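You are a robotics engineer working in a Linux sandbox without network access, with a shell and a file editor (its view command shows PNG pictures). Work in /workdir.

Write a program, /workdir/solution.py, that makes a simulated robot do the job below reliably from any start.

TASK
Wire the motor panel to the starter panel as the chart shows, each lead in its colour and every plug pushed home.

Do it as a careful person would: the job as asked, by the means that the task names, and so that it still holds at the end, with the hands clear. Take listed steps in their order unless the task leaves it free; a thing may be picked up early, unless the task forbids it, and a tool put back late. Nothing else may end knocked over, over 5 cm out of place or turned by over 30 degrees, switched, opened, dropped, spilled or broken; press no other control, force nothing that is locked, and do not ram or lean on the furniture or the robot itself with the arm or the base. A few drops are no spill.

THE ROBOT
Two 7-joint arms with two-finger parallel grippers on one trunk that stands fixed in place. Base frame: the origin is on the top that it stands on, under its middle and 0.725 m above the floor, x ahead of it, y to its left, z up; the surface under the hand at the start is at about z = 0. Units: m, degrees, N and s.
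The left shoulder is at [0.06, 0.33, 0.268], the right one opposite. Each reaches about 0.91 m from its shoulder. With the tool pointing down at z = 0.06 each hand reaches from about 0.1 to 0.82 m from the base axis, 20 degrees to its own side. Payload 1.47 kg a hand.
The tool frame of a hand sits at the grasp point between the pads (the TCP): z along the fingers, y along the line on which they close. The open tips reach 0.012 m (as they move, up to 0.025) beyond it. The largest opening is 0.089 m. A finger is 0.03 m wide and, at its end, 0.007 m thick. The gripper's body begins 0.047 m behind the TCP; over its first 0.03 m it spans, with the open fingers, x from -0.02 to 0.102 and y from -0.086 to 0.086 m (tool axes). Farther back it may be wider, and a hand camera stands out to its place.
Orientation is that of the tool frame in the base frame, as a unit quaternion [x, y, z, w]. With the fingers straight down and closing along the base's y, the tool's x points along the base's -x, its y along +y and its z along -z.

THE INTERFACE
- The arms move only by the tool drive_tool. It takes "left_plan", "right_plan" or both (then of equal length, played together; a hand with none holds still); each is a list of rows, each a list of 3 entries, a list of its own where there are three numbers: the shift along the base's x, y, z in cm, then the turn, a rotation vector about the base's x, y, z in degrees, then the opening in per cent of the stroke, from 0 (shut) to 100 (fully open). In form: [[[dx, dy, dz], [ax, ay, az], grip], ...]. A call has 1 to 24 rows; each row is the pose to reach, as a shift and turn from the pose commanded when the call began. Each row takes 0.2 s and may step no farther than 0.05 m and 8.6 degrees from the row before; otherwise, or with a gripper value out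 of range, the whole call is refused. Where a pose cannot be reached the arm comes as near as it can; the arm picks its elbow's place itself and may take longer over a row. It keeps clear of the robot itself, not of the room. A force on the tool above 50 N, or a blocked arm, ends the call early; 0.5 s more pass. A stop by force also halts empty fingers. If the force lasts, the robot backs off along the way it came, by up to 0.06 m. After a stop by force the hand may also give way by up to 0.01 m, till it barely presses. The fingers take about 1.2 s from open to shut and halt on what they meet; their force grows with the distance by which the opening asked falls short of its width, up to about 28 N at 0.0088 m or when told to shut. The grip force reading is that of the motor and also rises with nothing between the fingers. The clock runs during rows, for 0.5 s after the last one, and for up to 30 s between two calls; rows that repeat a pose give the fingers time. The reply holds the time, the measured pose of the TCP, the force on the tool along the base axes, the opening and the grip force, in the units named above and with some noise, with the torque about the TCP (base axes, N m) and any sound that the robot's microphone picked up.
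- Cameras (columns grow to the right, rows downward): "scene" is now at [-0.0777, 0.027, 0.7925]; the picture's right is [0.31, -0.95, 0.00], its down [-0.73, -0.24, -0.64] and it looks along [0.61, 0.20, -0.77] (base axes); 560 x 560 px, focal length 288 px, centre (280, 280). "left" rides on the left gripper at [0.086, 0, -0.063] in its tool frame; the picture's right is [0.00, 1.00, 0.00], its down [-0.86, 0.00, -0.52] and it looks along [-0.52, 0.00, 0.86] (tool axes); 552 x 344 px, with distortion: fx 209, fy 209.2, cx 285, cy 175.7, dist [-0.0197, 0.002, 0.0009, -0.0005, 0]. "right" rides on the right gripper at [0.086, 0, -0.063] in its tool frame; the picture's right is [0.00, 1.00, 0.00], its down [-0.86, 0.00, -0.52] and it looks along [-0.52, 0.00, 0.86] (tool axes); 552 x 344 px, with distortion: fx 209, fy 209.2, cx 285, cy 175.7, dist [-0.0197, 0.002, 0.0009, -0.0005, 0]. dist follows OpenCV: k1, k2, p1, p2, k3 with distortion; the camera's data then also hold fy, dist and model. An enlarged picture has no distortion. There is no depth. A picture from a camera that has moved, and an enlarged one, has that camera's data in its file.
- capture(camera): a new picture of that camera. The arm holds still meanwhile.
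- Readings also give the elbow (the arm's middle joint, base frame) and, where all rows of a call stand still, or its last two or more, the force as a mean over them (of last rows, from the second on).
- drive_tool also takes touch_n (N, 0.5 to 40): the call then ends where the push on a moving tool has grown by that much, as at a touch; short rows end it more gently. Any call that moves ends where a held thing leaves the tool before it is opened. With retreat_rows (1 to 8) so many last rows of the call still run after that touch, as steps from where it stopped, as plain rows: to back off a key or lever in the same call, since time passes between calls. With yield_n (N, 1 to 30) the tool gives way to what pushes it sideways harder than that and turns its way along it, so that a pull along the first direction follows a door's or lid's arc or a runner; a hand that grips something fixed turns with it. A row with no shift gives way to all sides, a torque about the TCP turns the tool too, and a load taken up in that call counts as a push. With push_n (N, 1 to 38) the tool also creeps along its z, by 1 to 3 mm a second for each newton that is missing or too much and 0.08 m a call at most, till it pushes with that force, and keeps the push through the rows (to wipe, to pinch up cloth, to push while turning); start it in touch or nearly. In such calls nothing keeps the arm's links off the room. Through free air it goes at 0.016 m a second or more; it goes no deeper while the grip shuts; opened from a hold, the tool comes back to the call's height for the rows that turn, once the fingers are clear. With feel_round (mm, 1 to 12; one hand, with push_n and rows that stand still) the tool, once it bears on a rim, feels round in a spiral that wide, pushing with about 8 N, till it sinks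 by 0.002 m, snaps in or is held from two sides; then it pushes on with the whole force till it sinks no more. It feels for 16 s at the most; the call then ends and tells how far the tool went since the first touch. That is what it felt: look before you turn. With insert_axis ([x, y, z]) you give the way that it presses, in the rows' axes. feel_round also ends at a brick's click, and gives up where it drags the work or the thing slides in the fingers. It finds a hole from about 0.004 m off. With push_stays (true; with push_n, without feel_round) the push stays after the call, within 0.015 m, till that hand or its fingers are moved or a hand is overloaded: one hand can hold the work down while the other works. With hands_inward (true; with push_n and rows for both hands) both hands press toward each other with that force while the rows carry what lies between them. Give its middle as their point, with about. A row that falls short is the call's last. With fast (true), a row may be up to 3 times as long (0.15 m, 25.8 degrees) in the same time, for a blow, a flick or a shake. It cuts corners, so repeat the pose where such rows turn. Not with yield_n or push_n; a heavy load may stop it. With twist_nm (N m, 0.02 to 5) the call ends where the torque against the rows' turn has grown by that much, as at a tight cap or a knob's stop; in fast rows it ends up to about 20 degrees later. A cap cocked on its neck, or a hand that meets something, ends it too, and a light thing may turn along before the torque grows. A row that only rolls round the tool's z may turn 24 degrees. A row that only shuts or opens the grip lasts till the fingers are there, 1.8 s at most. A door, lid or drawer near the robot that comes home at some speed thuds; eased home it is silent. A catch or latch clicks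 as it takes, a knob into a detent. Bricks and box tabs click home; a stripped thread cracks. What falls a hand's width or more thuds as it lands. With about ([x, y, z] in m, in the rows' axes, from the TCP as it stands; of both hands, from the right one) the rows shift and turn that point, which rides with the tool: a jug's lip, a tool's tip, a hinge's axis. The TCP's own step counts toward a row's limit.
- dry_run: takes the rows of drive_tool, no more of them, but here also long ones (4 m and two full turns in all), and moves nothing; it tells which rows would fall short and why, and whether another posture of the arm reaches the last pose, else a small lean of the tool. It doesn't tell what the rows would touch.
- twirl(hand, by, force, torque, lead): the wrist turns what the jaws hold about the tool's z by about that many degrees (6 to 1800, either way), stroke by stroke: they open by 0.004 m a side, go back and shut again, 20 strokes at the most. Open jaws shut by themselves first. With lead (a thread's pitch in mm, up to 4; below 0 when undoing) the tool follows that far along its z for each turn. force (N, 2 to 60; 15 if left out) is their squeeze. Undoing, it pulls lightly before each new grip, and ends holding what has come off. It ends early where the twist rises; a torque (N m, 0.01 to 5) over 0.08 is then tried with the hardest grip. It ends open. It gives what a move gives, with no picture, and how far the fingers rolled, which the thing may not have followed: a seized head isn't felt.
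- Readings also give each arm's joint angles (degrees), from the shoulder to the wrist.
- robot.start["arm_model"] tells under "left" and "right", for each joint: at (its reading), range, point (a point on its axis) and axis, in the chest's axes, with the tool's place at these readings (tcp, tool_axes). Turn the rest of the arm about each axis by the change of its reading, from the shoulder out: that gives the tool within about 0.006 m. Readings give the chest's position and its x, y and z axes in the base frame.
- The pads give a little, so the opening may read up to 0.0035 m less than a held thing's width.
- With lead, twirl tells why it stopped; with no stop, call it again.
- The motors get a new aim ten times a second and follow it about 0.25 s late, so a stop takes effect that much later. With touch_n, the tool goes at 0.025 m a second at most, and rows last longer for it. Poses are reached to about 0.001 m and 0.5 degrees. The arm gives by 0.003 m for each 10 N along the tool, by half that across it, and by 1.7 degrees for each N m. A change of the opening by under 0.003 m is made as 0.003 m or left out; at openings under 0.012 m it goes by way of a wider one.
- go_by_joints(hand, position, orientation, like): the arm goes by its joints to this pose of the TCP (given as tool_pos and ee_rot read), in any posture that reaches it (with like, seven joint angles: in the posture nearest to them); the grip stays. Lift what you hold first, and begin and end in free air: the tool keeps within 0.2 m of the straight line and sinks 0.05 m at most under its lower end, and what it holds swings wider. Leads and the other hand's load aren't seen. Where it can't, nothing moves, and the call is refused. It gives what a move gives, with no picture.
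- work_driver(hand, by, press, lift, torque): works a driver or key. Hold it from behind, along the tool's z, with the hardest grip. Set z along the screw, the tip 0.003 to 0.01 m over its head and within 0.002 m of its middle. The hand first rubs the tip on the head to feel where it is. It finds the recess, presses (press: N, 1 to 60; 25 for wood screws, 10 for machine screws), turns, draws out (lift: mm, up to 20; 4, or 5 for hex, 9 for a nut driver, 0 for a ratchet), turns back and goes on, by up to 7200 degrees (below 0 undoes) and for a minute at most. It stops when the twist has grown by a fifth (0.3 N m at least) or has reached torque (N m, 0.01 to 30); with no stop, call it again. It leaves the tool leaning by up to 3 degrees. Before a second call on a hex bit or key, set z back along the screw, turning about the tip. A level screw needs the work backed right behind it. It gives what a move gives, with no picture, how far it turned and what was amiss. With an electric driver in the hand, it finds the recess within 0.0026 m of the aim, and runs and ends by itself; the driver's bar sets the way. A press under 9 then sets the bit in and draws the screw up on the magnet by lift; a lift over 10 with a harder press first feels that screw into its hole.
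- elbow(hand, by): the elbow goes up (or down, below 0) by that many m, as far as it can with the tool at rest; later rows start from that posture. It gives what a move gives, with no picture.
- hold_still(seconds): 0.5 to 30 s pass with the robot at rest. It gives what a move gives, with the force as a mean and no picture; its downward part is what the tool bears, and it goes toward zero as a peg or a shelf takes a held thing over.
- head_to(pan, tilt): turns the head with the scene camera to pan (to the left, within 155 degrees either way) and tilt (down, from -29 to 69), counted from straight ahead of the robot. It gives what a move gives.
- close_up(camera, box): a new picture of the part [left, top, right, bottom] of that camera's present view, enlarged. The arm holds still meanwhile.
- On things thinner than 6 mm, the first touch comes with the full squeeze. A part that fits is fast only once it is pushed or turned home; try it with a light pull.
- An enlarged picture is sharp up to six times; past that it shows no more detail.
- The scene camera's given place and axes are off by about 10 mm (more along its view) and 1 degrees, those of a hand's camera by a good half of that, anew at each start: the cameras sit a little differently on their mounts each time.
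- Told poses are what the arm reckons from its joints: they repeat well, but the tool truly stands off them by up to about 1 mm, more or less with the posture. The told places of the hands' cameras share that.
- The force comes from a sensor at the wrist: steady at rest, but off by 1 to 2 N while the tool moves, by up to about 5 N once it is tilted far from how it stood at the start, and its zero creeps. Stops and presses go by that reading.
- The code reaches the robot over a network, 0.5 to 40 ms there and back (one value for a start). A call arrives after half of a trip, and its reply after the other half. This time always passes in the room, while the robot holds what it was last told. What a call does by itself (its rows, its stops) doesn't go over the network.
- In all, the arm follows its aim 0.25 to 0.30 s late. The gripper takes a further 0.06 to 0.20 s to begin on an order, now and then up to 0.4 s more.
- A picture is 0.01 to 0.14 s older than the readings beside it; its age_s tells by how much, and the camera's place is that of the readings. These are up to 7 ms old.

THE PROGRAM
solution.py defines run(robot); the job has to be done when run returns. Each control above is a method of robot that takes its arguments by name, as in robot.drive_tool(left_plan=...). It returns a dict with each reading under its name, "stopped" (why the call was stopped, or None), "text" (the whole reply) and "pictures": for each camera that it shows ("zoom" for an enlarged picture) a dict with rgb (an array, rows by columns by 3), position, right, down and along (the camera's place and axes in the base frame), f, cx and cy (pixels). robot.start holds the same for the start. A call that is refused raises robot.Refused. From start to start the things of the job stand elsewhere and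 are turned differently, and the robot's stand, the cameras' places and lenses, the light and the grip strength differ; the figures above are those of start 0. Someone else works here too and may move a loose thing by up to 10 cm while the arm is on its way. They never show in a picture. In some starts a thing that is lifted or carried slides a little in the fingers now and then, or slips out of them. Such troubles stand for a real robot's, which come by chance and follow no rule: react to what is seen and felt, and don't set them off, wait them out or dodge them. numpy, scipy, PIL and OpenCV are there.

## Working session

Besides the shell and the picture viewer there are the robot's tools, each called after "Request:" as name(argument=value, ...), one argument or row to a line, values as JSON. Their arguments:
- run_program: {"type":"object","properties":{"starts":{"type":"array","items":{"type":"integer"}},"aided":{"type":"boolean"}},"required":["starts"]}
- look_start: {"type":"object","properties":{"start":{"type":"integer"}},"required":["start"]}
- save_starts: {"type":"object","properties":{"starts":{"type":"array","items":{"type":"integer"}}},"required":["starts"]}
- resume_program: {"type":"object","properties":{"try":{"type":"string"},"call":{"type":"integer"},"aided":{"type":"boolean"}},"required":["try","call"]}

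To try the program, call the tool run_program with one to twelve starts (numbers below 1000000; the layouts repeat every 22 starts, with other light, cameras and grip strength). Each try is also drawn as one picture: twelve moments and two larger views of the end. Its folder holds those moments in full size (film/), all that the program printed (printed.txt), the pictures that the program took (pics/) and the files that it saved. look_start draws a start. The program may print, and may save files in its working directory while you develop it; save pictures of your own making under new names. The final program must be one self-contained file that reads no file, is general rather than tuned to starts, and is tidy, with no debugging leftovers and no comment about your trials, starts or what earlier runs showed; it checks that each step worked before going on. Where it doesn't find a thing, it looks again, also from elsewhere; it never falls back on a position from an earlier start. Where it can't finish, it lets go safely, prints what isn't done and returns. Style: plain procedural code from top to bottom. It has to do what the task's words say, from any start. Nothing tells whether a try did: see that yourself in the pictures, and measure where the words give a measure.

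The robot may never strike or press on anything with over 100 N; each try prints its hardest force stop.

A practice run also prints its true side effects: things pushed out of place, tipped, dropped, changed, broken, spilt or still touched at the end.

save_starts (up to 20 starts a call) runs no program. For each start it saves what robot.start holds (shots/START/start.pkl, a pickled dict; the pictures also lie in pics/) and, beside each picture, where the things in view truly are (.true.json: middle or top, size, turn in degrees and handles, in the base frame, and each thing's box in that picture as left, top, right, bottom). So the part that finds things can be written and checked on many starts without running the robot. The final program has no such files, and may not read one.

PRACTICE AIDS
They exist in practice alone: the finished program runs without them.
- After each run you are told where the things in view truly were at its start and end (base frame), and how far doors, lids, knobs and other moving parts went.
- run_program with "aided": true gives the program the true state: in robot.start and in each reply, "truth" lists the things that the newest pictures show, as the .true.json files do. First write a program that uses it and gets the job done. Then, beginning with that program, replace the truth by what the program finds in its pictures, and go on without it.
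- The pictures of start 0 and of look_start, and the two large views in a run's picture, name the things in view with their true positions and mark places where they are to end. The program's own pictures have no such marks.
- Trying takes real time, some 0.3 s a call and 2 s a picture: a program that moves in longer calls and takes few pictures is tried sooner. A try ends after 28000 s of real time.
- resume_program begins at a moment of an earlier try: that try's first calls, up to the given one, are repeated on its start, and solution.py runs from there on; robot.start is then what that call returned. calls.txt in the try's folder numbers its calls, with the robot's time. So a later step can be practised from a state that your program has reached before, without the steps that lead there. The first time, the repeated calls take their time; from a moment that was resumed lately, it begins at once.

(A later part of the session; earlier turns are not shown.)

```bash
cd /workdir; sed -n '182,202p;460,542p' runs/014_start7/log.txt | cut -c1-200
```

```text
STEP {'plug': ('brown', array([0.517, 0.151])), 'socket': 13}
       160.1 [0.5166, 0.1403, 0.1467] [-3. -0. -1.] F [0.6, 0.1, 0.1] w 0.0212 
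   near [(array([0.5169, 0.1504]), -3, 0.96, 0.0)] (array([0.5171, 0.1607, 0.0257]), (-2.9999999999999916, 0, 0))
       162.0 [0.5179, 0.1609, 0.108] [-3.  0.  0.] F [0.1, -0.1, 0.0] w 0.0212 
       163.0 [0.518, 0.1599, 0.0454] [-3.  0.  0.] F [0.3, -0.1, 0.4] w 0.0212 
       164.3 [0.5162, 0.1609, 0.0268] [-3.  0. -0.] F [0.2, -0.2, 0.2] w 0.0212 
       165.4 [0.5163, 0.1606, 0.0267] [-3. -0. -0.] F [0.0, -0.1, 0.2] w 0.0124 
       166.7 [0.5174, 0.1814, 0.1459] [-3. -0.  0.] F [-0.1, 0.1, -0.2] w 0.0124 
       168.7 [0.7348, 0.1321, 0.1432] [-0. -0. -0.] F [-0.2, -0.3, -0.2] w 0.0124 
       169.7 [0.7359, 0.1226, 0.0908] [-0. -0.  0.] F [0.2, -0.6, 0.4] w 0.0124 
       171.1 [0.7355, 0.1175, 0.0707] [0. 0. 0.] F [0.1, -0.2, 0.1] w 0.0124 
       174.7 [0.7343, 0.1018, 0.0714] [ 0. -2. -1.] F [-0.3, 0.5, 0.7] w 0.0124 ['the left tool went since the first touch: [-0.001, -0.011, 0.0013]', 'stopped in row 3 (left hand): it sank and bears 
       175.5 [0.734, 0.1025, 0.0703] [ 0. -0.  0.] F [-0.3, 1.1, 0.8] w 0.0124 
       178.5 [0.7344, 0.0966, 0.0703] [ 0. -2. -1.] F [-12.2, 23.3, 6.0] w 0.0128 ['heard: snap']
       179.5 [0.7341, 0.0968, 0.0699] [-0. -1. -0.] F [-1.0, 0.8, 0.4] w 0.0124 ['stopped in row 1 (left hand): the force on the tool changed by as much as was asked; the commanded pose now li']
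       180.6 [0.7341, 0.0968, 0.0699] [-0. -1. -0.] F [0.2, 0.0, 0.2] w 0.0216 
       182.2 [0.7339, 0.096, 0.095] [-0. -1. -0.] F [0.1, -0.1, -0.2] w 0.0216 
       183.5 [0.7326, 0.0973, 0.145] [-0. -1.  0.] F [0.7, -0.9, 0.5] w 0.0216 
       186.0 [0.6969, 0.1544, 0.3448] [  0. -10.  15.] F [0.3, -0.3, 0.1] w 0.0888 
       193.1 [0.2664, 0.1568, 0.3438] [  0. -10.   0.] F [0.5, -0.2, 0.1] w 0.0888 
survey 2 
STEP {'plug': ('grey', array([0.344, 0.255])), 'socket': 4}
       434.4 [0.35, 0.2482, 0.1464] [42.  0. -0.] F [0.5, -0.1, -0.2] w 0.0216 
   near [(array([0.3445, 0.2553]), 42, 0.88, 0.0)] (array([0.3369, 0.2626, 0.0257]), (41.500000000000014, 0, 0))
       436.1 [0.338, 0.263, 0.1081] [41.  0.  0.] F [0.0, -0.2, 0.2] w 0.0216 
       437.3 [0.3383, 0.2622, 0.0455] [42. -0.  0.] F [-0.1, -0.2, 0.0] w 0.0216 
       438.6 [0.3374, 0.2629, 0.0274] [42. -0.  0.] F [0.3, -0.3, -0.1] w 0.0216 
       439.7 [0.3374, 0.263, 0.0272] [42. -0.  0.] F [0.2, -0.2, 0.2] w 0.0124 
       440.9 [0.3239, 0.2773, 0.145] [42.  0. -0.] F [0.5, -0.6, -0.3] w 0.0124 
       443.4 [0.4024, 0.134, 0.1453] [-0.  0. -0.] F [-0.2, -0.3, 0.0] w 0.0124 
       444.4 [0.4034, 0.1234, 0.0913] [-0. -0.  0.] F [0.0, -0.1, 0.4] w 0.0124 
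       445.8 [0.4018, 0.1189, 0.0701] [-0. -0. -0.] F [0.0, -0.4, -0.1] w 0.0124 
       449.9 [0.4014, 0.1013, 0.0719] [ 1. -1.  0.] F [0.0, 0.9, 0.0] w 0.0124 ['the left tool went since the first touch: [-0.0002, -0.0104, 0.0014]', 'stopped in row 3 (left hand): it sank and bears
       452.9 [0.4014, 0.0955, 0.0707] [ 1. -3. -1.] F [-1.6, 24.1, 5.4] w 0.0124 ['heard: snap']
       453.9 [0.4014, 0.0962, 0.0701] [ 0. -1.  0.] F [0.3, -0.2, -0.4] w 0.0124 ['stopped in row 1 (left hand): the force on the tool changed by as much as was asked; the commanded pose now li']
       455.1 [0.4013, 0.0963, 0.0701] [ 0. -1.  0.] F [-0.2, -0.2, 0.0] w 0.0216 
       456.7 [0.4015, 0.0956, 0.0948] [ 0. -1.  0.] F [0.3, -0.1, 0.0] w 0.0216 
       458.4 [0.4015, 0.095, 0.1451] [ 0. -1.  0.] F [-0.1, -0.2, 0.0] w 0.0216 
       460.5 [0.2663, 0.1565, 0.3424] [  0. -10.   0.] F [0.3, -0.1, -0.2] w 0.0888 
       465.4 [0.6953, 0.1563, 0.3468] [ -0. -10.  15.] F [0.1, -0.4, 0.7] w 0.0888 
survey 2 
      black [0.81  0.094] yaw 2 s0.85 t2.4 
      black [0.867 0.096] yaw 3 s0.82 t5.4 
      grey [0.281 0.162] yaw -30 s0.83 t12.1 
      red [0.701 0.238] yaw -2 s0.94 t0.0 
      red [0.749 0.211] yaw -4 s0.93 t0.0 
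      yellow [0.158 0.166] yaw -47 s0.93 t1.4 
      yellow [0.201 0.134] yaw -45 s0.92 t0.0 
      blue [0.595 0.276] yaw 2 s0.81 t4.7 
      blue [0.58  0.282] yaw 13 s0.80 t4.0
   plan grey 0 [12.1  6.1]
STEP {'socket': 11, 'landing': array([0.467 , 0.2794, 0.0062]), 'unplug': 4}
       471.4 [0.4015, 0.0985, 0.1444] [-0. -0.  0.] F [-0.1, -0.1, 0.0] w 0.0216 
       472.2 [0.4035, 0.0987, 0.1107] [ 0. -0. -0.] F [0.5, -0.7, 0.3] w 0.0216 
       474.3 [0.4021, 0.099, 0.0702] [0. 0. 0.] F [0.1, -0.2, 0.3] w 0.0216 
       475.7 [0.402, 0.0989, 0.0702] [0. 0. 0.] F [-0.5, -0.3, 0.0] w 0.0124 
       476.5 [0.4018, 0.1291, 0.0705] [-0. -0. -0.] F [-0.3, 0.2, 0.2] w 0.0124 ['heard: pop']
       477.4 [0.4014, 0.1493, 0.1452] [-0. -0. -0.] F [-0.1, -0.2, -0.1] w 0.0124 
       479.9 [0.4014, 0.2292, 0.4596] [-0.  0. -0.] F [-0.2, -0.3, -0.2] w 0.0124 
       480.9 [0.4423, 0.2294, 0.4604] [0. 0. 0.] F [-0.4, -0.1, -0.2] w 0.0124 
       482.1 [0.4423, 0.2294, 0.4603] [0. 0. 0.] F [-0.2, -0.1, -0.2] w 0.0124 
       483.2 [0.4423, 0.2292, 0.3499] [-0.  0.  0.] F [-0.3, -0.4, -0.5] w 0.0124 
       484.6 [0.5421, 0.2099, 0.2509] [ 0. -0.  0.] F [0.0, -0.1, 0.3] w 0.0124 
       486.9 [0.6668, 0.1326, 0.1451] [ 0. -0. -0.] F [-0.3, -0.1, 0.0] w 0.0124 
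       487.9 [0.6667, 0.123, 0.091] [-0. -0.  0.] F [0.2, -0.4, 0.3] w 0.0124 
       489.3 [0.6677, 0.1182, 0.0711] [ 0.  0. -0.] F [0.1, -0.2, 0.1] w 0.0124 
       495.9 [0.6652, 0.1043, 0.0696] [ 1. -2. -0.] F [-0.5, 0.2, 0.5] w 0.0124 ['the left tool went since the first touch: [-0.0026, -0.0101, -0.001]', 'stopped in row 3 (left hand): it sank and bear
       497.4 [0.6658, 0.1049, 0.0689] [-0. -0. -0.] F [-0.5, -0.1, 1.9] w 0.0124 
       500.4 [0.6667, 0.1042, 0.069] [ 0. -1. -1.] F [-13.2, 24.0, 10.7] w 0.0128 
       503.4 [0.6666, 0.0942, 0.0661] [ 1. -1. -1.] F [-18.5, 31.4, 10.8] w 0.0128 
       504.5 [0.6662, 0.093, 0.066] [-0. -0.  0.] F [1.9, -0.7, -1.5] w 0.0128 ['stopped in row 4 (left hand): the force on the tool passed its limit at 50 N (the readings are from after the ']
       505.5 [0.6659, 0.1179, 0.066] [-0. -0.  0.] F [0.1, -0.2, 0.1] w 0.0124 
       506.2 [0.6671, 0.1186, 0.0712] [-0. -0.  0.] F [0.3, -0.2, -0.1] w 0.0124 
       513.7 [0.666, 0.0945, 0.066] [ 0. -2. -0.] F [0.7, 1.2, 0.4] w 0.0124 ['the left tool went since the first touch: [-0.0021, -0.01, -0.0046]', 'stopped in row 3 (left hand): it sank and bears ag
       514.4 [0.6658, 0.0952, 0.0655] [-0. -0. -0.] F [0.3, -0.3, 0.1] w 0.0124 
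       517.4 [0.6664, 0.093, 0.0659] [-0. -0. -0.] F [-24.7, 29.6, 15.0] w 0.0128 
       518.0 [0.6662, 0.093, 0.0658] [-0. -0. -0.] F [-0.8, 0.7, 0.5] w 0.0128 ['stopped in row 1 (left hand): the force on the tool passed its limit at 50 N (the readings are from after the ']
       519.7 [0.6662, 0.0929, 0.0658] [-0. -0.  0.] F [3.5, -0.7, -2.8] w 0.0124 ['stopped in row 7 (left hand): the force on the tool passed its limit at 50 N (the readings are from after the ']
       520.5 [0.666, 0.1162, 0.0659] [-0.  0. -0.] F [-0.4, -0.6, -0.1] w 0.0124 
       524.1 [0.6665, 0.1178, 0.1253] [ 0. -1.  0.] F [-0.1, -0.3, -0.1] w 0.0124 
       538.4 [0.3851, 0.2799, 0.1254] [ 0. -0. -0.] F [0.0, -0.3, 0.0] w 0.0124 
       539.4 [0.3865, 0.2802, 0.0488] [0. 0. 0.] F [-0.2, -0.4, 0.5] w 0.0124 
       540.8 [0.3871, 0.2801, 0.0377] [ 0. -0. -0.] F [0.0, -0.4, 0.3] w 0.0124 ['stopped in row 1 (left hand): the force on the tool changed by as much as was asked; the commanded pose now li']
       541.9 [0.3861, 0.2797, 0.0377] [ 0. -0. -0.] F [-0.1, -0.3, 0.5] w 0.0216 
       543.5 [0.3865, 0.2802, 0.0625] [ 0. -0. -0.] F [-0.1, 0.0, 0.0] w 0.0216 
       544.6 [0.3863, 0.2801, 0.1452] [ 0. -0. -0.] F [-0.4, -0.5, 0.0] w 0.0216 
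       546.6 [0.2655, 0.1562, 0.3428] [ -0. -10.   0.] F [0.1, -0.2, 0.2] w 0.0888 
       551.4 [0.6963, 0.1559, 0.3457] [ -0. -10.  15.] F [0.0, -0.3, 0.2] w 0.0888 
survey 2 
      black [0.81  0.095] yaw 3 s0.84 t2.4 
      black [0.866 0.097] yaw 3 s0.82 t5.4 
      grey [0.37  0.289] yaw 7 s0.80 t1.6 
      grey [0.388 0.285] yaw -7 s0.74 t3.2 
      red [0.701 0.239] yaw 0 s0.93 t0.0 
      red [0.748 0.212] yaw -4 s0.93 t0.0 
      yellow [0.258 0.168] yaw -54 s0.93 t10.0 under 
      yellow [0.24  0.218] yaw -75 s0.91 t1.1 under 
      blue [0.595 0.276] yaw 3 s0.82 t4.7 
      blue [0.579 0.278] yaw 11 s0.81 t4.3
   plan black 0 [ 5.5 22.2  8.6  8.5 27.8 10.9]
   plan grey 0 [ 4.7  7.8 11.1  6.4  5.5 11.2]
   plan red 0 [ 3.3 13.7  0.7  3.3 18.1  3. ]
   plan yellow 4 [15.3 11.8 26.1  6.4 14.1 18.4]
   plan blue 0 [ 8.4 12.7 12.   8.   9.   9.7]
```

View /workdir/runs/014_start7/film.png

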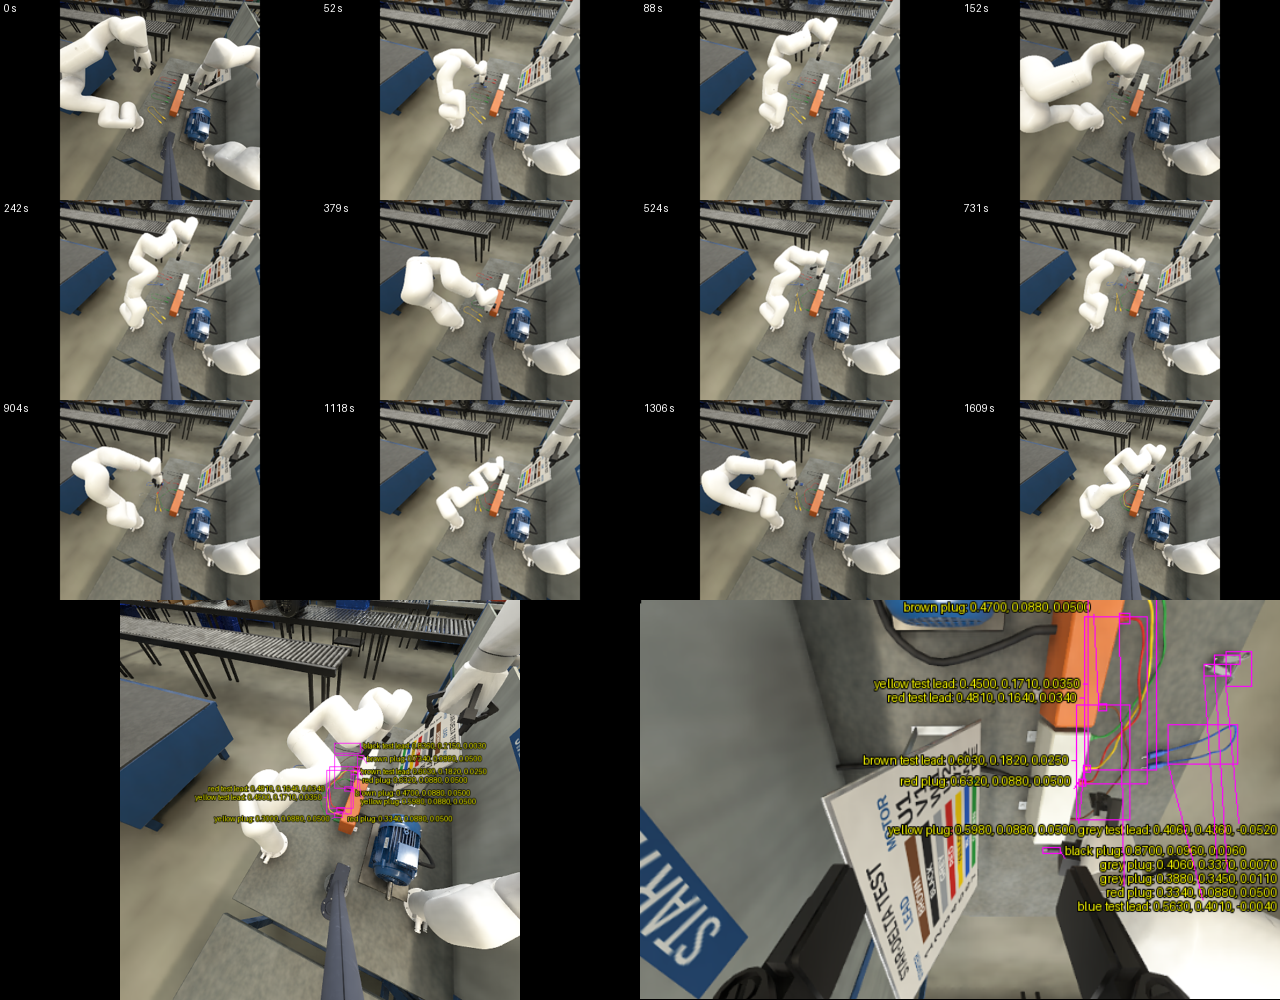

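```bash
cd /workdir; cat src/p0_head.py src/p4_move.py src/p5_start.py
```

```text
"""Wires the motor panel to the starter panel as the chart shows."""
from itertools import product

import cv2
import numpy as np
from scipy import ndimage
from scipy.optimize import least_squares, linear_sum_assignment
from scipy.spatial.transform import Rotation as Rot

UP = np.array([0.0, 0.0, 1.0])

# The leads' colours in print, as shares of the paper's red, green and blue.
INKS = {'brown': (0.57, 0.42, 0.35), 'black': (0.31, 0.31, 0.33), 'grey': (0.72, 0.75, 0.79), 'red': (0.92, 0.31, 0.31),
        'yellow': (1.0, 0.92, 0.2), 'blue': (0.27, 0.48, 0.94), 'green': (0.27, 0.72, 0.36)}
COLOURS = list(INKS)

# The panels: height and spacing of the sockets, and the size of a panel's box.
SOCKET_Z, PITCH = 0.05, 0.034
PANEL_HALF, PANEL_DEPTH, PANEL_TOP = 0.127, 0.062, 0.112

# A plug, measured along its axis from its middle toward the pin.
PIN_TIP, BODY_FRONT, BODY_REAR, PLUG_REAR = 0.0285, 0.012, -0.0205, -0.0285
PLUG_WIDTH, PLUG_Z = 0.0124, 0.0062

# The left arm and its hand.
SHOULDER = np.array([0.06, 0.33, 0.268])
CAMERA_IN_TOOL = np.array([0.086, 0, -0.063])
FINGER_TIP = 0.0257
OPEN, AJAR, SHUT = 100, 24, 0

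# The work: how far behind its middle a plug is gripped, the height of the hand that carries it,
# the room that the fingers need beside a wired cord, and how far a cord spans without dragging its other plug.
GRIP_BACK, CARRY_Z, ROOM, CORD_SPAN = 0.01, 0.145, 0.04, 0.27


# ---------------------------------------------------------------- moving the left hand

def attitude(angles):
    """The tool pointing down with its camera toward +y, leant toward -y (pitch) and +x (roll), then turned (yaw)."""
    yaw, pitch, roll = angles
    return Rot.from_euler('xyz', [-pitch, -roll, yaw], degrees=True) * Rot.from_matrix([[0, 1, 0], [1, 0, 0], [0, 0, -1]])


def tool_at(job):
    return np.array(job['now']['left_tool_pos'])


def heard(job, sound):
    return any(line.startswith('heard') and sound in line for line in job['now']['text'].split('\n'))


def drive(job, rows, **options):
    """Plays rows on the left arm; tells whether they ran to their end."""
    job['now'] = job['robot'].drive_tool(left_plan=rows, **options)
    job['popped'] |= heard(job, 'pop')
    trace(job)
    return not job['now']['stopped']


def stay(job, count=1, **options):
    """Plays rows that stand still: time for the fingers, or for a push."""
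    return drive(job, [[[0, 0, 0], [0, 0, 0], job['opening']]] * count, **options)


def set_opening(job, opening):
    job['opening'] = opening
    stay(job)


def rows_to(job, position, angles, shares):
    """Rows for these shares of the straight way to a pose."""
    shift, turn = position - tool_at(job), np.subtract(angles, job['angles'])
    back = Rot.from_quat(job['now']['left_ee_rot']).inv()
    return [[(100 * share * shift).tolist(), (attitude(job['angles'] + share * turn) * back).as_rotvec(degrees=True).tolist(),
             job['opening']] for share in shares]


def read_angles(job, yaw_near):
    """The tool's yaw, pitch and roll, with the yaw counted within half a turn of the given one."""
    turn = Rot.from_quat(job['now']['left_ee_rot']) * attitude((0, 0, 0)).inv()
    pitch, roll, yaw = turn.as_euler('xyz', degrees=True) * [-1, -1, 1]
    return np.array([yaw_near + (yaw - yaw_near + 180) % 360 - 180, pitch, roll])


def move(job, position, angles=None, opening=None, **options):
    """Moves the tool in a straight line; tells whether it arrived."""
    angles = job['angles'] if angles is None else np.array(angles, float)
    job['opening'] = job['opening'] if opening is None else opening
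    share = 0
    while share < 1:
        job['angles'] = read_angles(job, job['angles'][0])
        count = int(max(np.linalg.norm(position - tool_at(job)) / 0.04, np.abs(angles - job['angles']).sum() / 7.5)) + 1
        shares = np.arange(1, min(count, 22) + 1) / count
        share, aim = shares[-1], job['angles'] + shares[-1] * (angles - job['angles'])
        arrived = drive(job, rows_to(job, position, angles, shares), **options)
        job['angles'] = read_angles(job, (aim[0] + job['angles'][0]) / 2)
        if not arrived or np.abs(job['angles'] - aim).max() > 4:
            return False
    job['angles'] = angles
    return np.linalg.norm(tool_at(job) - position) < 0.005


def look(job, box=None):
    """A picture of the left hand's camera, whole or a part of it enlarged."""
    if box is None:
        return job['robot'].capture(camera='left')['pictures']['left']
    return job['robot'].close_up(camera='left', box=list(box))['pictures']['zoom']


def aim_camera(job, target, angles, distance, below):
    """Moves the camera to where it sees a point from that far, so many degrees below the picture's middle."""
    slant = np.radians(31 + below)
    seen_at = CAMERA_IN_TOOL + distance * np.array([-np.sin(slant), 0, np.cos(slant)])
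    return move(job, target - attitude(angles).apply(seen_at), angles)


def in_reach(position, turn):
    """Whether the wrist is neither too near the shoulder nor too far from it, with the tool in this pose."""
    axis = turn.apply(UP)
    arm = position - 0.247 * axis - SHOULDER
    return 0.156 < np.linalg.norm(arm - 0.076 * unit(arm - (arm @ axis) * axis)) < 0.64


def least_roll(position, yaw=0, pitch=0):
    """The angles that reach a point with the tool leaning least along x."""
    choices = [(yaw, pitch, roll) for roll in range(0, 50, 5)]
    return next((angles for angles in choices if in_reach(position + [0.01, 0, 0.01], attitude(angles))), choices[-1])


# ---------------------------------------------------------------- getting ready

def park_right_hand(robot):
    shift = np.array([0.48, -0.14, 0.48]) - robot.start['right_tool_pos']
    count = min(int(np.linalg.norm(shift) / 0.04) + 1, 24)
    robot.drive_tool(right_plan=[[(100 * shift * k / count).tolist(), [0, 0, 0], OPEN] for k in range(1, count + 1)])


def find_panels(job):
    """Looks for the two rows of sockets; tells whether they were found."""
    job['angles'] = np.array([0, 35.0, 0])
    job['now'] = job['robot'].go_by_joints(hand='left', position=[0.5, 0.21, 0.25], orientation=attitude(job['angles']).as_quat().tolist(),
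                                           like=[5, 0, 0, 110, 35, 70, 80])
    for x, y, pitch, distance in ((0.5, 0.07, 35, 0.32), (0.5, 0.07, 45, 0.29), (0.44, 0.1, 35, 0.36), (0.56, 0.04, 35, 0.36)):
        aim_camera(job, np.array([x, y, SOCKET_Z]), (0, pitch, 0), distance, -15)
        rows = find_socket_rows(camera(look(job), job['mount']))
        if len(rows) == 2:
            job['panels'] = [np.r_[row[3], np.arctan2(*(row[6] - row[0])[1::-1]), np.linalg.norm(row[6] - row[0]) / 6] for row in rows]
            return True
    return False


def measure_panels(job):
    """Measures the sockets' places from several sides and takes the pictures of their labels."""
    pics, fronts = [], {}
    for extra in (0, 0.03):
        for n, yaw, pitch, below in ((0, 0, 50, -20), (0, -28, 30, -10), (0, 0, 5, 8), (1, 0, 5, 8), (1, 28, 30, -10), (1, 0, 50, -20)):
            aim_camera(job, job['panels'][n][:3], (yaw, pitch, 0), 0.22 + extra, below)
            pics.append(look(job))
            if pitch == 50:
                fronts[n] = look(job, (145, 20, 425, 196))
        job['mount'], job['panels'], count, error = calibrate(pics, job['panels'], job['mount'])
        log(job['mount'].tolist(), [p.tolist() for p in job['panels']], count, error)
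        if count >= 35 and error < 0.25:
            job['sockets'] = np.vstack([panel_sockets(panel) for panel in job['panels']])
            job['labels'] = [label for n in (0, 1) for label in socket_labels(camera(fronts[n], job['mount']), job['panels'][n])]
            return True
    return False


def read_wiring(job):
    """Reads the chart behind the panels, and works out the line that each cord will take once it is wired."""
    for shift, pitch, box in (((0, 0, 0), 59, (135, 45, 445, 240)), ((0.05, 0.04, 0), 62, (105, 25, 465, 250)),
                              ((-0.05, 0.06, 0.03), 55, (85, 10, 485, 260)), ((0, 0.1, 0), 65, (45, 0, 525, 300))):
        move(job, job['panels'][1][:3] + [-0.01, 0.075, 0.27] + shift, (0, pitch, 0))
        job['wiring'] = read_chart(camera(look(job, box), job['mount']), job['labels'])
        if job['wiring']:
            job['arcs'] = {colour: cord_arc(*job['sockets'][list(pair)]) for colour, pair in job['wiring'].items()}
            return True
    return False


def cord_arc(first, second):
    """The outline, seen from above and in mm, of a lead that hangs between two sockets."""
    half, turn = (second - first) / 2, np.linspace(0, np.pi, 20)[:, None]
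    bulge = (0.042 + np.sin(turn) * (0.245 - 1.03 * np.linalg.norm(half))) * unit(np.cross(UP, half))
    return np.float32(1000 * np.vstack([second, first + half + np.cos(turn) * half + bulge, first])[:, :2])
```

```bash
cd /workdir; cat src/p6_plan.py src/p7_work.py dev_trace.py
```

```text
# ---------------------------------------------------------------- what lies where, and what to do next

def empty_sockets(job, colour):
    return [n for n in job['wiring'][colour] if n not in job['seated']]


def wired_leads(job):
    return [colour for colour in COLOURS if not empty_sockets(job, colour)]


def grip_point(plug):
    return plug['at'] - GRIP_BACK * plug_axes(plug['yaw'])[0]


def room(job, point, colours):
    """How far a point lies outside the arcs of these leads."""
    return min((-cv2.pointPolygonTest(job['arcs'][colour], (1000 * point[:2]).tolist(), True) / 1000 for colour in colours), default=1)


def clutter(views, plug, whole=False):
    """How much lies where the fingers come down beside a plug; or, for a whole new place, how much of other leads lies there."""
    view = min(views, key=lambda view: abs(view['from'][0] - plug['at'][0]))
    sides = np.linspace(-0.024, 0.024, 25) if whole else np.outer([-1, 1], np.linspace(0.0105, 0.02, 6)).ravel()
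    lengths = np.linspace(-0.035, 0.03, 25) if whole else np.linspace(-0.026, 0.006, 17)
    points = plug['at'] + np.array(list(product(lengths, sides))) @ plug_axes(plug['yaw'])
    own = view_at(view, view['maps'][plug['colour']], points) if whole else 0
    return np.mean(view_at(view, view['solid'], points) * (1 - own))


def grip_poses(job, plug, most=35):
    """The hand's poses for taking a plug off the table, the most upright first."""
    leans = sorted(product(range(-30, 31, 10), range(-35, 36, 5)), key=lambda lean: 1.01 * abs(lean[0]) + abs(lean[1]))
    body = np.array(list(product(np.linspace(-0.03, 0.04, 5), np.linspace(-0.066, 0.066, 7), (-0.047, -0.085))))
    body = np.vstack([body, list(product((0.07, 0.102), (-0.025, 0.025), (-0.047,))), list(product((-0.02, 0.02), (-0.03, 0.03), (0,)))])
    for pitch, roll in leans:
        angles = (np.degrees(plug['yaw']), pitch, roll)
        if np.hypot(pitch, roll) > most:
            continue
        turn = attitude(angles)
        axis = turn.apply(UP)
        lowest = turn.apply(list(product((-0.011, 0.011), (-0.0177, 0.0177), (FINGER_TIP,))))[:, 2].min()
        position = grip_point(plug) - axis * (lowest + PLUG_Z) / axis[2]
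        if in_reach(position, turn) and not any(inside_panel(panel, position + turn.apply(body)) for panel in job['panels']):
            yield position, angles


def inside_panel(panel, points):
    along, out = ((points - panel[:3]) @ np.transpose(panel_axes(panel))).T
    return np.any((np.abs(along) < PANEL_HALF + 0.004) & (out < 0.004) & (out > -PANEL_DEPTH - 0.004) & (points[:, 2] < PANEL_TOP + 0.004))


def trouble(job, views, plug):
    """How hard a plug is to take: 0 if it lies free, 8 or more if it had better be left."""
    pose = next(grip_poses(job, plug), None)
    if pose is None:
        return 50
    lean = np.hypot(*pose[1][1:])
    cramped = 10 * ramp(ROOM - room(job, grip_point(plug), wired_leads(job)), 0, 0.02)
    misses = sum(np.linalg.norm(plug['at'] - place) < 0.015 for place in job['misses'])
    return (lean > 0) + (lean / 15) ** 2 + cramped + 10 * clutter(views, plug) + 3 * misses + 10 * max(0.72 - plug['score'], 0)


def look_down(job, x, y, z):
    """A view of the table with the camera at this place."""
    place = np.array([x, y, z])
    angles = least_roll(place - attitude((0, -10, 10)).apply(CAMERA_IN_TOOL), 0, -10)
    move(job, place - attitude(angles).apply(CAMERA_IN_TOOL), angles, OPEN)
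    middle = [x + z * np.tan(np.radians(angles[2])) / 2, job['sockets'][:, 1].mean() + 0.08]
    return table_view(camera(look(job, (115, 0, 455, 214)), job['mount']), job['panels'], middle, 0.62 * z, 0.215, 0.0027 * z)


def is_seated(job, view, plug):
    """Whether a plug in a table view is one that sits in a socket, and is only seen against the table."""
    behind = [view['from'] + (job['sockets'][n] + [0, 0.02, 0] - view['from']) * view['from'][2] / (view['from'][2] - SOCKET_Z)
              for n in job['wiring'][plug['colour']] if n in job['seated']]
    return any(np.linalg.norm(plug['at'] - spot) < 0.03 for spot in behind)


def survey(job):
    """Looks at the table, from more places while a plug is missing; returns the views and the loose plugs."""
    (near, y, _), far = job['sockets'][0], job['sockets'][13, 0]
    places = sorted([(near, y + 0.155, 0.42), (far - 0.06, y + 0.155, 0.42)], key=lambda place: abs(place[0] - tool_at(job)[0]))
    places += [(far + 0.01, y + 0.13, 0.3), ((near + far) / 2, y + 0.19, 0.33), (near - 0.06, y + 0.08, 0.33)]
    views, found = [], {colour: [] for colour in COLOURS if empty_sockets(job, colour)}
    for place in places:
        views.append(look_down(job, *place))
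        for colour in found:
            seen = found[colour] + [plug for plug in find_plugs(views[-1], colour) if not is_seated(job, views[-1], plug)]
            found[colour] = distinct(seen)[:len(empty_sockets(job, colour))]
        if all(sum(plug['score'] > 0.7 for plug in plugs) == len(empty_sockets(job, colour)) for colour, plugs in found.items()):
            break
    plugs = [plug for plugs in found.values() for plug in plugs if plug['score'] > 0.6]
    for plug in plugs:
        plug['trouble'] = trouble(job, views, plug)
        plug['under'] = any(passes_under(view, plug['colour'], other) for view in views for other in found if other != plug['colour'])
    log('survey', len(views), *('\n      %s %s yaw %.0f s%.2f t%.1f%s' % (p['colour'], p['at'][:2].round(3), np.degrees(p['yaw']), p['score'], p['trouble'], ' under' * p['under']) for p in plugs))
    return views, plugs


def place_cost(job, views, plugs, plug, colours):
    """How poor a new place for a plug is: near these leads' arcs, on other leads, or close to other plugs."""
    crowd = sum(ramp(0.05 - np.linalg.norm((plug['at'] - other['at']) * [1, 0.7, 0]), 0, 0.025) for other in plugs)
    return 10 * ramp(ROOM + 0.006 - room(job, grip_point(plug), colours), 0, 0.025) + 8 * clutter(views, plug, True) + 4 * crowd


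def parking_place(job, views, plugs, plug):
    """Where to put a plug so that it is easy to take, and stays so when the other leads are wired."""
    others = [other for other in plugs if other is not plug]
    colours = [colour for colour in COLOURS if colour != plug['colour']]
    tied = [job['sockets'][n] + [0, 0.04, 0] for n in job['wiring'][plug['colour']] if n in job['seated']]
    choices = []
    for x, y in product(job['sockets'][0, 0] + np.arange(-0.06, 0.5, 0.015), job['sockets'][0, 1] + np.arange(0.09, 0.226, 0.015)):
        spot = dict(plug, at=np.array([x, y, PLUG_Z]), yaw=0.0)
        way = np.linalg.norm(spot['at'] - plug['at'])
        if way > 0.025 and in_reach(grip_point(spot) + [0.008 * np.sign(x - 0.5), 0, 0.02], attitude((0, 0, 0))):
            passed = np.linspace(plug['at'], spot['at'], 8)[1:]
            rammed = sum(np.linalg.norm(passed - other['at'], axis=1).min() < 0.028 for other in others)
            taut = sum(100 * max(np.linalg.norm(spot['at'] - end) - CORD_SPAN + 0.03, 0) for end in tied)
            choices.append((place_cost(job, views, others, spot, colours) + 8 * way + 2 * rammed + taut, spot['at']))
    return min(choices, key=lambda choice: choice[0])[1]


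def landing_place(job, views, plugs, colour):
    """The cost and the place for setting down the free plug of a hanging lead whose other plug goes to the far panel."""
    others = [other for other in plugs if other['colour'] != colour]
    end, choices = job['sockets'][job['wiring'][colour][1]] * [1, 1, 0] + [0, 0.04, PLUG_Z], []
    for back, out in product(np.arange(0.08, 0.23, 0.02), (0.165, 0.18, 0.195)):
        if np.hypot(back, out) < CORD_SPAN + 0.005:
            spot = {'colour': colour, 'at': end + [-back, out, 0], 'yaw': -np.pi / 2}
            choices.append((place_cost(job, views, others, spot, wired_leads(job)) + 5 * (out - back + 0.05), spot['at']))
    return min(choices, key=lambda choice: choice[0])


def ways_to_wire(job, views, plugs, colour):
    """The next steps that would advance a lead, each with its cost."""
    own, empty = [plug for plug in plugs if plug['colour'] == colour], empty_sockets(job, colour)
    cost, landing = landing_place(job, views, plugs, colour)
    hoisted = {'socket': job['wiring'][colour][1], 'landing': landing}
    if len(empty) == 1:
        socket, = set(job['wiring'][colour]) - set(empty)
        again = 6 + min(cost, 4) + 3 * job['unplugged'].count(colour)
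        return [(plug['trouble'], {'plug': plug, 'socket': empty[0]}) for plug in own] + [(again, dict(hoisted, unplug=socket))]
    ways = []
    for plug in own:
        ways.append((plug['trouble'] + 3 + 2 * plug['under'] + cost, dict(hoisted, plug=plug)))
        for second, socket in product([other for other in own if other is not plug], empty):
            end = job['sockets'][socket] * [1, 1, 0] + [0, 0.04, PLUG_Z]
            way = second['at'] - end
            dragged = max(np.linalg.norm(way) - CORD_SPAN - 0.02, 0)
            after = dict(second, at=second['at'] - dragged * unit(way), yaw=np.arctan2(way[0], -way[1]))
            others = [other for other in plugs if other['colour'] != colour]
            later = second['trouble'] if dragged < 0.005 else 1 + 20 * dragged + trouble(job, views, after) + place_cost(job, views, others, after, [])
            side = np.sign(plug['at'][0] - second['at'][0])
            twisted = (side > 0) != (socket == empty[1])
            crossed = side * (end[0] - second['at'][0]) < -0.01
            ways.append((plug['trouble'] + later + 0.7 * twisted + 3 * crossed, {'plug': plug, 'socket': socket}))
    return ways


def next_step(job, views, plugs):
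    """Chooses what to do: wire a plug, or first move one that is in the way or awkward to hold. None if nothing can be done."""
    open_leads = [colour for colour in COLOURS if empty_sockets(job, colour)]
    begun = [colour for colour in open_leads if len(empty_sockets(job, colour)) == 1]
    plans = []
    for colour in begun or open_leads:
        blockers = [plug for plug in plugs if plug['colour'] != colour and room(job, grip_point(plug), [colour]) < ROOM]
        extra = sum(1 + min(plug['trouble'], 10) for plug in blockers) + 4 * any(plug['under'] for plug in plugs if plug['colour'] == colour)
        plans += [(cost + extra, step, blockers) for cost, step in ways_to_wire(job, views, plugs, colour) if cost < 50]
        log('   plan', colour, round(extra, 1), np.round([c for c, _ in ways_to_wire(job, views, plugs, colour)], 1))
    if not plans:
        return None
    _, step, blockers = min(plans, key=lambda plan: plan[0])
    movable = [plug for plug in blockers if plug['trouble'] < (8 if begun else 2.5)]
    if movable:
        plug = min(movable, key=lambda plug: plug['trouble'] - 20 * plug['at'][1])
        return {'plug': plug, 'park': parking_place(job, views, plugs, plug)}
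    if 'plug' in step and next(grip_poses(job, step['plug'], 0), None) is None:
        return {'plug': step['plug'], 'park': parking_place(job, views, plugs, step['plug'])}
    return step


# ---------------------------------------------------------------- handling plugs

def holds_plug(job):
    return 0.0105 < job['now']['left_gripper_width'] < 0.0129


def let_go(job):
    """Opens the fingers a little and draws the hand up."""
    set_opening(job, AJAR)
    move(job, tool_at(job) - 0.025 * attitude(job['angles']).apply(UP), touch_n=8)
    move(job, np.r_[tool_at(job)[:2], max(CARRY_Z, tool_at(job)[2])])


def workable(job, poses):
    """The first of these poses that the arm reaches, coming from above; with its yaw counted the way the wrist can turn."""
    for _, (position, (yaw, pitch, roll)) in zip(range(6), poses):
        for angles in [(turned, pitch, roll) for turned in (yaw, yaw - 360) if -310 < turned < 110]:
            rows = rows_to(job, position + 0.1 * UP, angles, (0.25, 0.5, 0.75, 1)) + rows_to(job, position, angles, (1,))
            text = job['robot'].dry_run(left_plan=rows)['text']
            if text.startswith('every row is in reach'):
                return position, angles
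            log('   dry', position, angles, text[:200])
    return None


def take(job, plug):
    """Looks closely at a plug and grips it; tells whether it is held. Notes how deep in the fingers it sits."""
    job['misses'].append(plug['at'])
    pose = workable(job, grip_poses(job, plug))
    if pose is None:
        return False
    turn = attitude(pose[1])
    over = grip_point(plug) + turn.apply([-0.02, 0, -0.14])
    if not move(job, np.r_[over[:2], max(over[2], CARRY_Z)], pose[1], AJAR):
        return False
    view = table_view(camera(look(job, (170, 48, 400, 192)), job['mount']), job['panels'], plug['at'], 0.065, 0.065, 0.0006)
    yaws = np.degrees(plug['yaw']) + np.add.outer([0, 180], [-20, -10, 0, 10, 20]).ravel()
    near = [seen for seen in find_plugs(view, plug['colour'], yaws) if np.linalg.norm(seen['at'] - plug['at']) < 0.02]
    log('   near', [(p['at'][:2].round(4), round(np.degrees(p['yaw'])), round(p['score'], 2), round(clutter([view], p), 2)) for p in near], pose)
    if not near or near[0]['score'] < 0.6 or np.cos(near[0]['yaw'] - plug['yaw']) < 0:
        return False
    turned = np.degrees(np.arcsin(np.sin(near[0]['yaw'] - plug['yaw'])))
    position, angles = pose[0] + grip_point(near[0]) - grip_point(plug), np.add(pose[1], [turned, 0, 0])
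    axis, leaning = attitude(angles).apply(UP), np.any(angles[1:])
    position = position + UP * (-0.002 if leaning else 0.0048 if clutter([view], near[0]) > 0.03 else 0.0018)
    job['careful'] = plug['under'] or room(job, position, wired_leads(job)) < ROOM
    guarded = 0.07 if room(job, position, wired_leads(job)) < ROOM else 0.018
    if move(job, position - 0.08 * axis, angles) and move(job, position - guarded * axis):
        move(job, position, touch_n=5)
    if tool_at(job)[2] < position[2] + 0.0055:
        if leaning:
            move(job, tool_at(job) - 0.0015 * UP)
        set_opening(job, SHUT)
        if job['now']['left_gripper_width'] > 0.0129 and not leaning and tool_at(job)[2] < FINGER_TIP + 0.005:
            set_opening(job, AJAR)
            move(job, np.r_[position[:2], FINGER_TIP + 0.006])
            set_opening(job, SHUT)
    if job['opening'] != SHUT or not holds_plug(job):
        let_go(job)
        return False
    job['misses'].pop()
    job['depth'] = (PLUG_Z - tool_at(job)[2]) / axis[2]
    return True


def set_down(job, place):
    """Lowers the held plug onto the table at this place and lets go."""
    low = place * [1, 1, 0] + [0, GRIP_BACK, job['depth'] + PLUG_Z + 0.001]
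    if tool_at(job)[2] > low[2] + 0.025:
        move(job, low + 0.02 * UP, (0, 0, 0))
    if tool_at(job)[2] > low[2] + 0.003:
        move(job, np.r_[tool_at(job)[:2], low[2]], touch_n=4)
    let_go(job)


def park(job, plug, place):
    """Moves the held plug to a new place: along the table if another lead lies on it, else just above the table."""
    height = job['depth'] + PLUG_Z + (0.002 if plug['under'] else 0.018)
    if not plug['under']:
        move(job, tool_at(job) + 0.016 * UP)
    guard = {'touch_n': 7} if job['careful'] else {}
    move(job, place * [1, 1, 0] + [0, GRIP_BACK, height], (0, 0, 0), **guard)
    set_down(job, place)


def carry(job, position, angles=None):
    """Moves the held plug, slowly and feeling for a snag where cords are tangled; tells whether it got there."""
    return move(job, position, angles, **({'touch_n': 6} if job['careful'] else {})) and holds_plug(job)


def hoist(job, landing):
    """Lifts the whole lead till its other plug hangs free, and sets that plug down at the landing place."""
    over = np.array([landing[0] - 0.025, landing[1] - 0.05, 0.46])
    top = np.array([np.clip(tool_at(job)[0], job['sockets'][0, 0], job['sockets'][13, 0] - 0.05), over[1], over[2]])
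    return (carry(job, top, least_roll(top)) and carry(job, over, least_roll(over)) and stay(job, 3)
            and carry(job, over - 0.11 * UP) and carry(job, over + [0.1, -0.02, -0.21], (0, 0, 0)))


def socket_pose(job, socket, out):
    """The hand's place and angles that hold a plug in line with a socket, its grip point so far out from the panel."""
    panel = job['panels'][socket // 7]
    return job['sockets'][socket] + out * panel_axes(panel)[1] + job['depth'] * UP, (np.degrees(panel[3]), 0, 0)


def push_home(job, socket):
    """Pushes on a held plug whose pin is in its socket, till it snaps; tells whether it did."""
    inward = -panel_axes(job['panels'][socket // 7])[1]
    for force in (24, 32, 37):
        turn = attitude(socket_pose(job, socket, 0)[1])
        pin = np.array([-GRIP_BACK - BODY_FRONT - 0.008, 0, job['depth']])
        if np.abs(read_angles(job, 0) - socket_pose(job, socket, 0)[1]).max() > 1.5:
            move(job, tool_at(job) + Rot.from_quat(job['now']['left_ee_rot']).apply(pin) - turn.apply(pin), socket_pose(job, socket, 0)[1])
        stay(job, 12, push_n=force, insert_axis=inward.tolist())
        if heard(job, 'snap'):
            return True
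    return False


def insert(job, socket):
    """Puts the held plug into a socket; tells whether it stays there."""
    inward = -panel_axes(job['panels'][socket // 7])[1]
    before, angles = socket_pose(job, socket, GRIP_BACK + PIN_TIP + 0.005)
    if not (carry(job, np.r_[(before - 0.015 * inward)[:2], CARRY_Z], angles) and carry(job, before - 0.005 * inward + 0.02 * UP)):
        return False
    for search in (4, 8):
        if not (move(job, before, angles, touch_n=8) and holds_plug(job)):
            return False
        look(job, (205, 215, 365, 315))
        stay(job, 3, push_n=12, insert_axis=inward.tolist(), feel_round=search)
        if heard(job, 'snap') or ((tool_at(job) - before) @ inward > 0.0085 and push_home(job, socket)):
            return True
        look(job, (205, 215, 365, 315))
        move(job, tool_at(job) - 0.025 * inward, angles)
    return False


def grip_seated(job, socket, proud=0.0):
    """Grips a plug that sits in a socket, so far short of home."""
    job['depth'], job['careful'] = FINGER_TIP + 0.0018 - PLUG_Z, False
    position, angles = socket_pose(job, socket, GRIP_BACK + BODY_FRONT + 0.002 + proud)
    if move(job, np.r_[position[:2], CARRY_Z], angles, AJAR) and move(job, position + 0.04 * UP) and move(job, position, touch_n=5):
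        set_opening(job, SHUT)
        if holds_plug(job):
            return True
    let_go(job)
    return False


def do_step(job, step, views, plugs):
    """Carries out one step; afterwards the hand is empty and above the work."""
    log('STEP', {k: (v['colour'], v['at'][:2].round(3)) if k == 'plug' else v for k, v in step.items()})
    if 'unplug' in step:
        colour = next(colour for colour in COLOURS if step['unplug'] in job['wiring'][colour])
        job['unplugged'].append(colour)
        if not grip_seated(job, step['unplug']):
            return
        move(job, tool_at(job) + [0, 0.03, 0])
        job['seated'].discard(step['unplug'])
        plug = {'colour': colour, 'at': tool_at(job) * [1, 1, 0]}
    else:
        plug = step['plug']
        if not take(job, plug):
            return
    if 'park' in step:
        park(job, plug, step['park'])
        return
    lifted = np.r_[(tool_at(job) - 0.02 * plug_axes(np.radians(job['angles'][0]))[0])[:2], CARRY_Z]
    if carry(job, lifted) and ('landing' not in step or hoist(job, step['landing'])) and insert(job, step['socket']):
        job['seated'].add(step['socket'])
        if job['now']['left_contact_force'][1] > 4:
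            move(job, tool_at(job) + [0, 0.005, 0], touch_n=3)
        let_go(job)
    elif holds_plug(job):
        job['misses'].append(plug['at'])
        place = parking_place(job, views, plugs, plug)
        job['careful'] = True
        carry(job, np.r_[tool_at(job)[:2], max(tool_at(job)[2], CARRY_Z - 0.02)])
        carry(job, np.r_[place[0], place[1] + GRIP_BACK, CARRY_Z - 0.02], (0, 0, 0))
        set_down(job, place)
    else:
        let_go(job)


def check_sockets(job):
    for panel in job['panels']:
        move(job, panel[:3] + [0, 0.06, 0.24] - attitude((0, -15, 0)).apply(CAMERA_IN_TOOL), (0, -15, 0), OPEN)
        look(job, (155, 60, 415, 222))


def run(robot):
    job = {'robot': robot, 'now': robot.start, 'opening': OPEN, 'mount': np.zeros(6), 'seated': set(), 'misses': [], 'unplugged': [],
           'popped': False}
    park_right_hand(robot)
    if not (find_panels(job) and measure_panels(job) and read_wiring(job)):
        print('Nothing is wired: the panels or the chart could not be made out.')
        return
    for _ in range(45):
        if len(job['seated']) == 14:
            break
        views, plugs = survey(job)
        step = next_step(job, views, plugs)
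        if step is None:
            break
        do_step(job, step, views, plugs)
    check_sockets(job)
    print('seated', len(job['seated']), job['popped'], job['now']['clock'])


def log(*a):
    open('log.txt', 'a').write(' '.join(str(x) for x in a) + '\n')


def trace(job):
    r = job['now']
    extra = [l[:110] for l in r['text'].split('\n') if not l.startswith(('left_', 'right_', 'chest', 'head pan', 'clock', 'left joints', 'right joints', 'hardest', 'stops so'))]
    log('      ', r['clock'], r['left_tool_pos'], np.round(read_angles(job, 0)), 'F', r['left_contact_force'], 'w', r['left_gripper_width'], extra or '')


np.set_printoptions(precision=4, suppress=True, linewidth=170, legacy='1.25')
```

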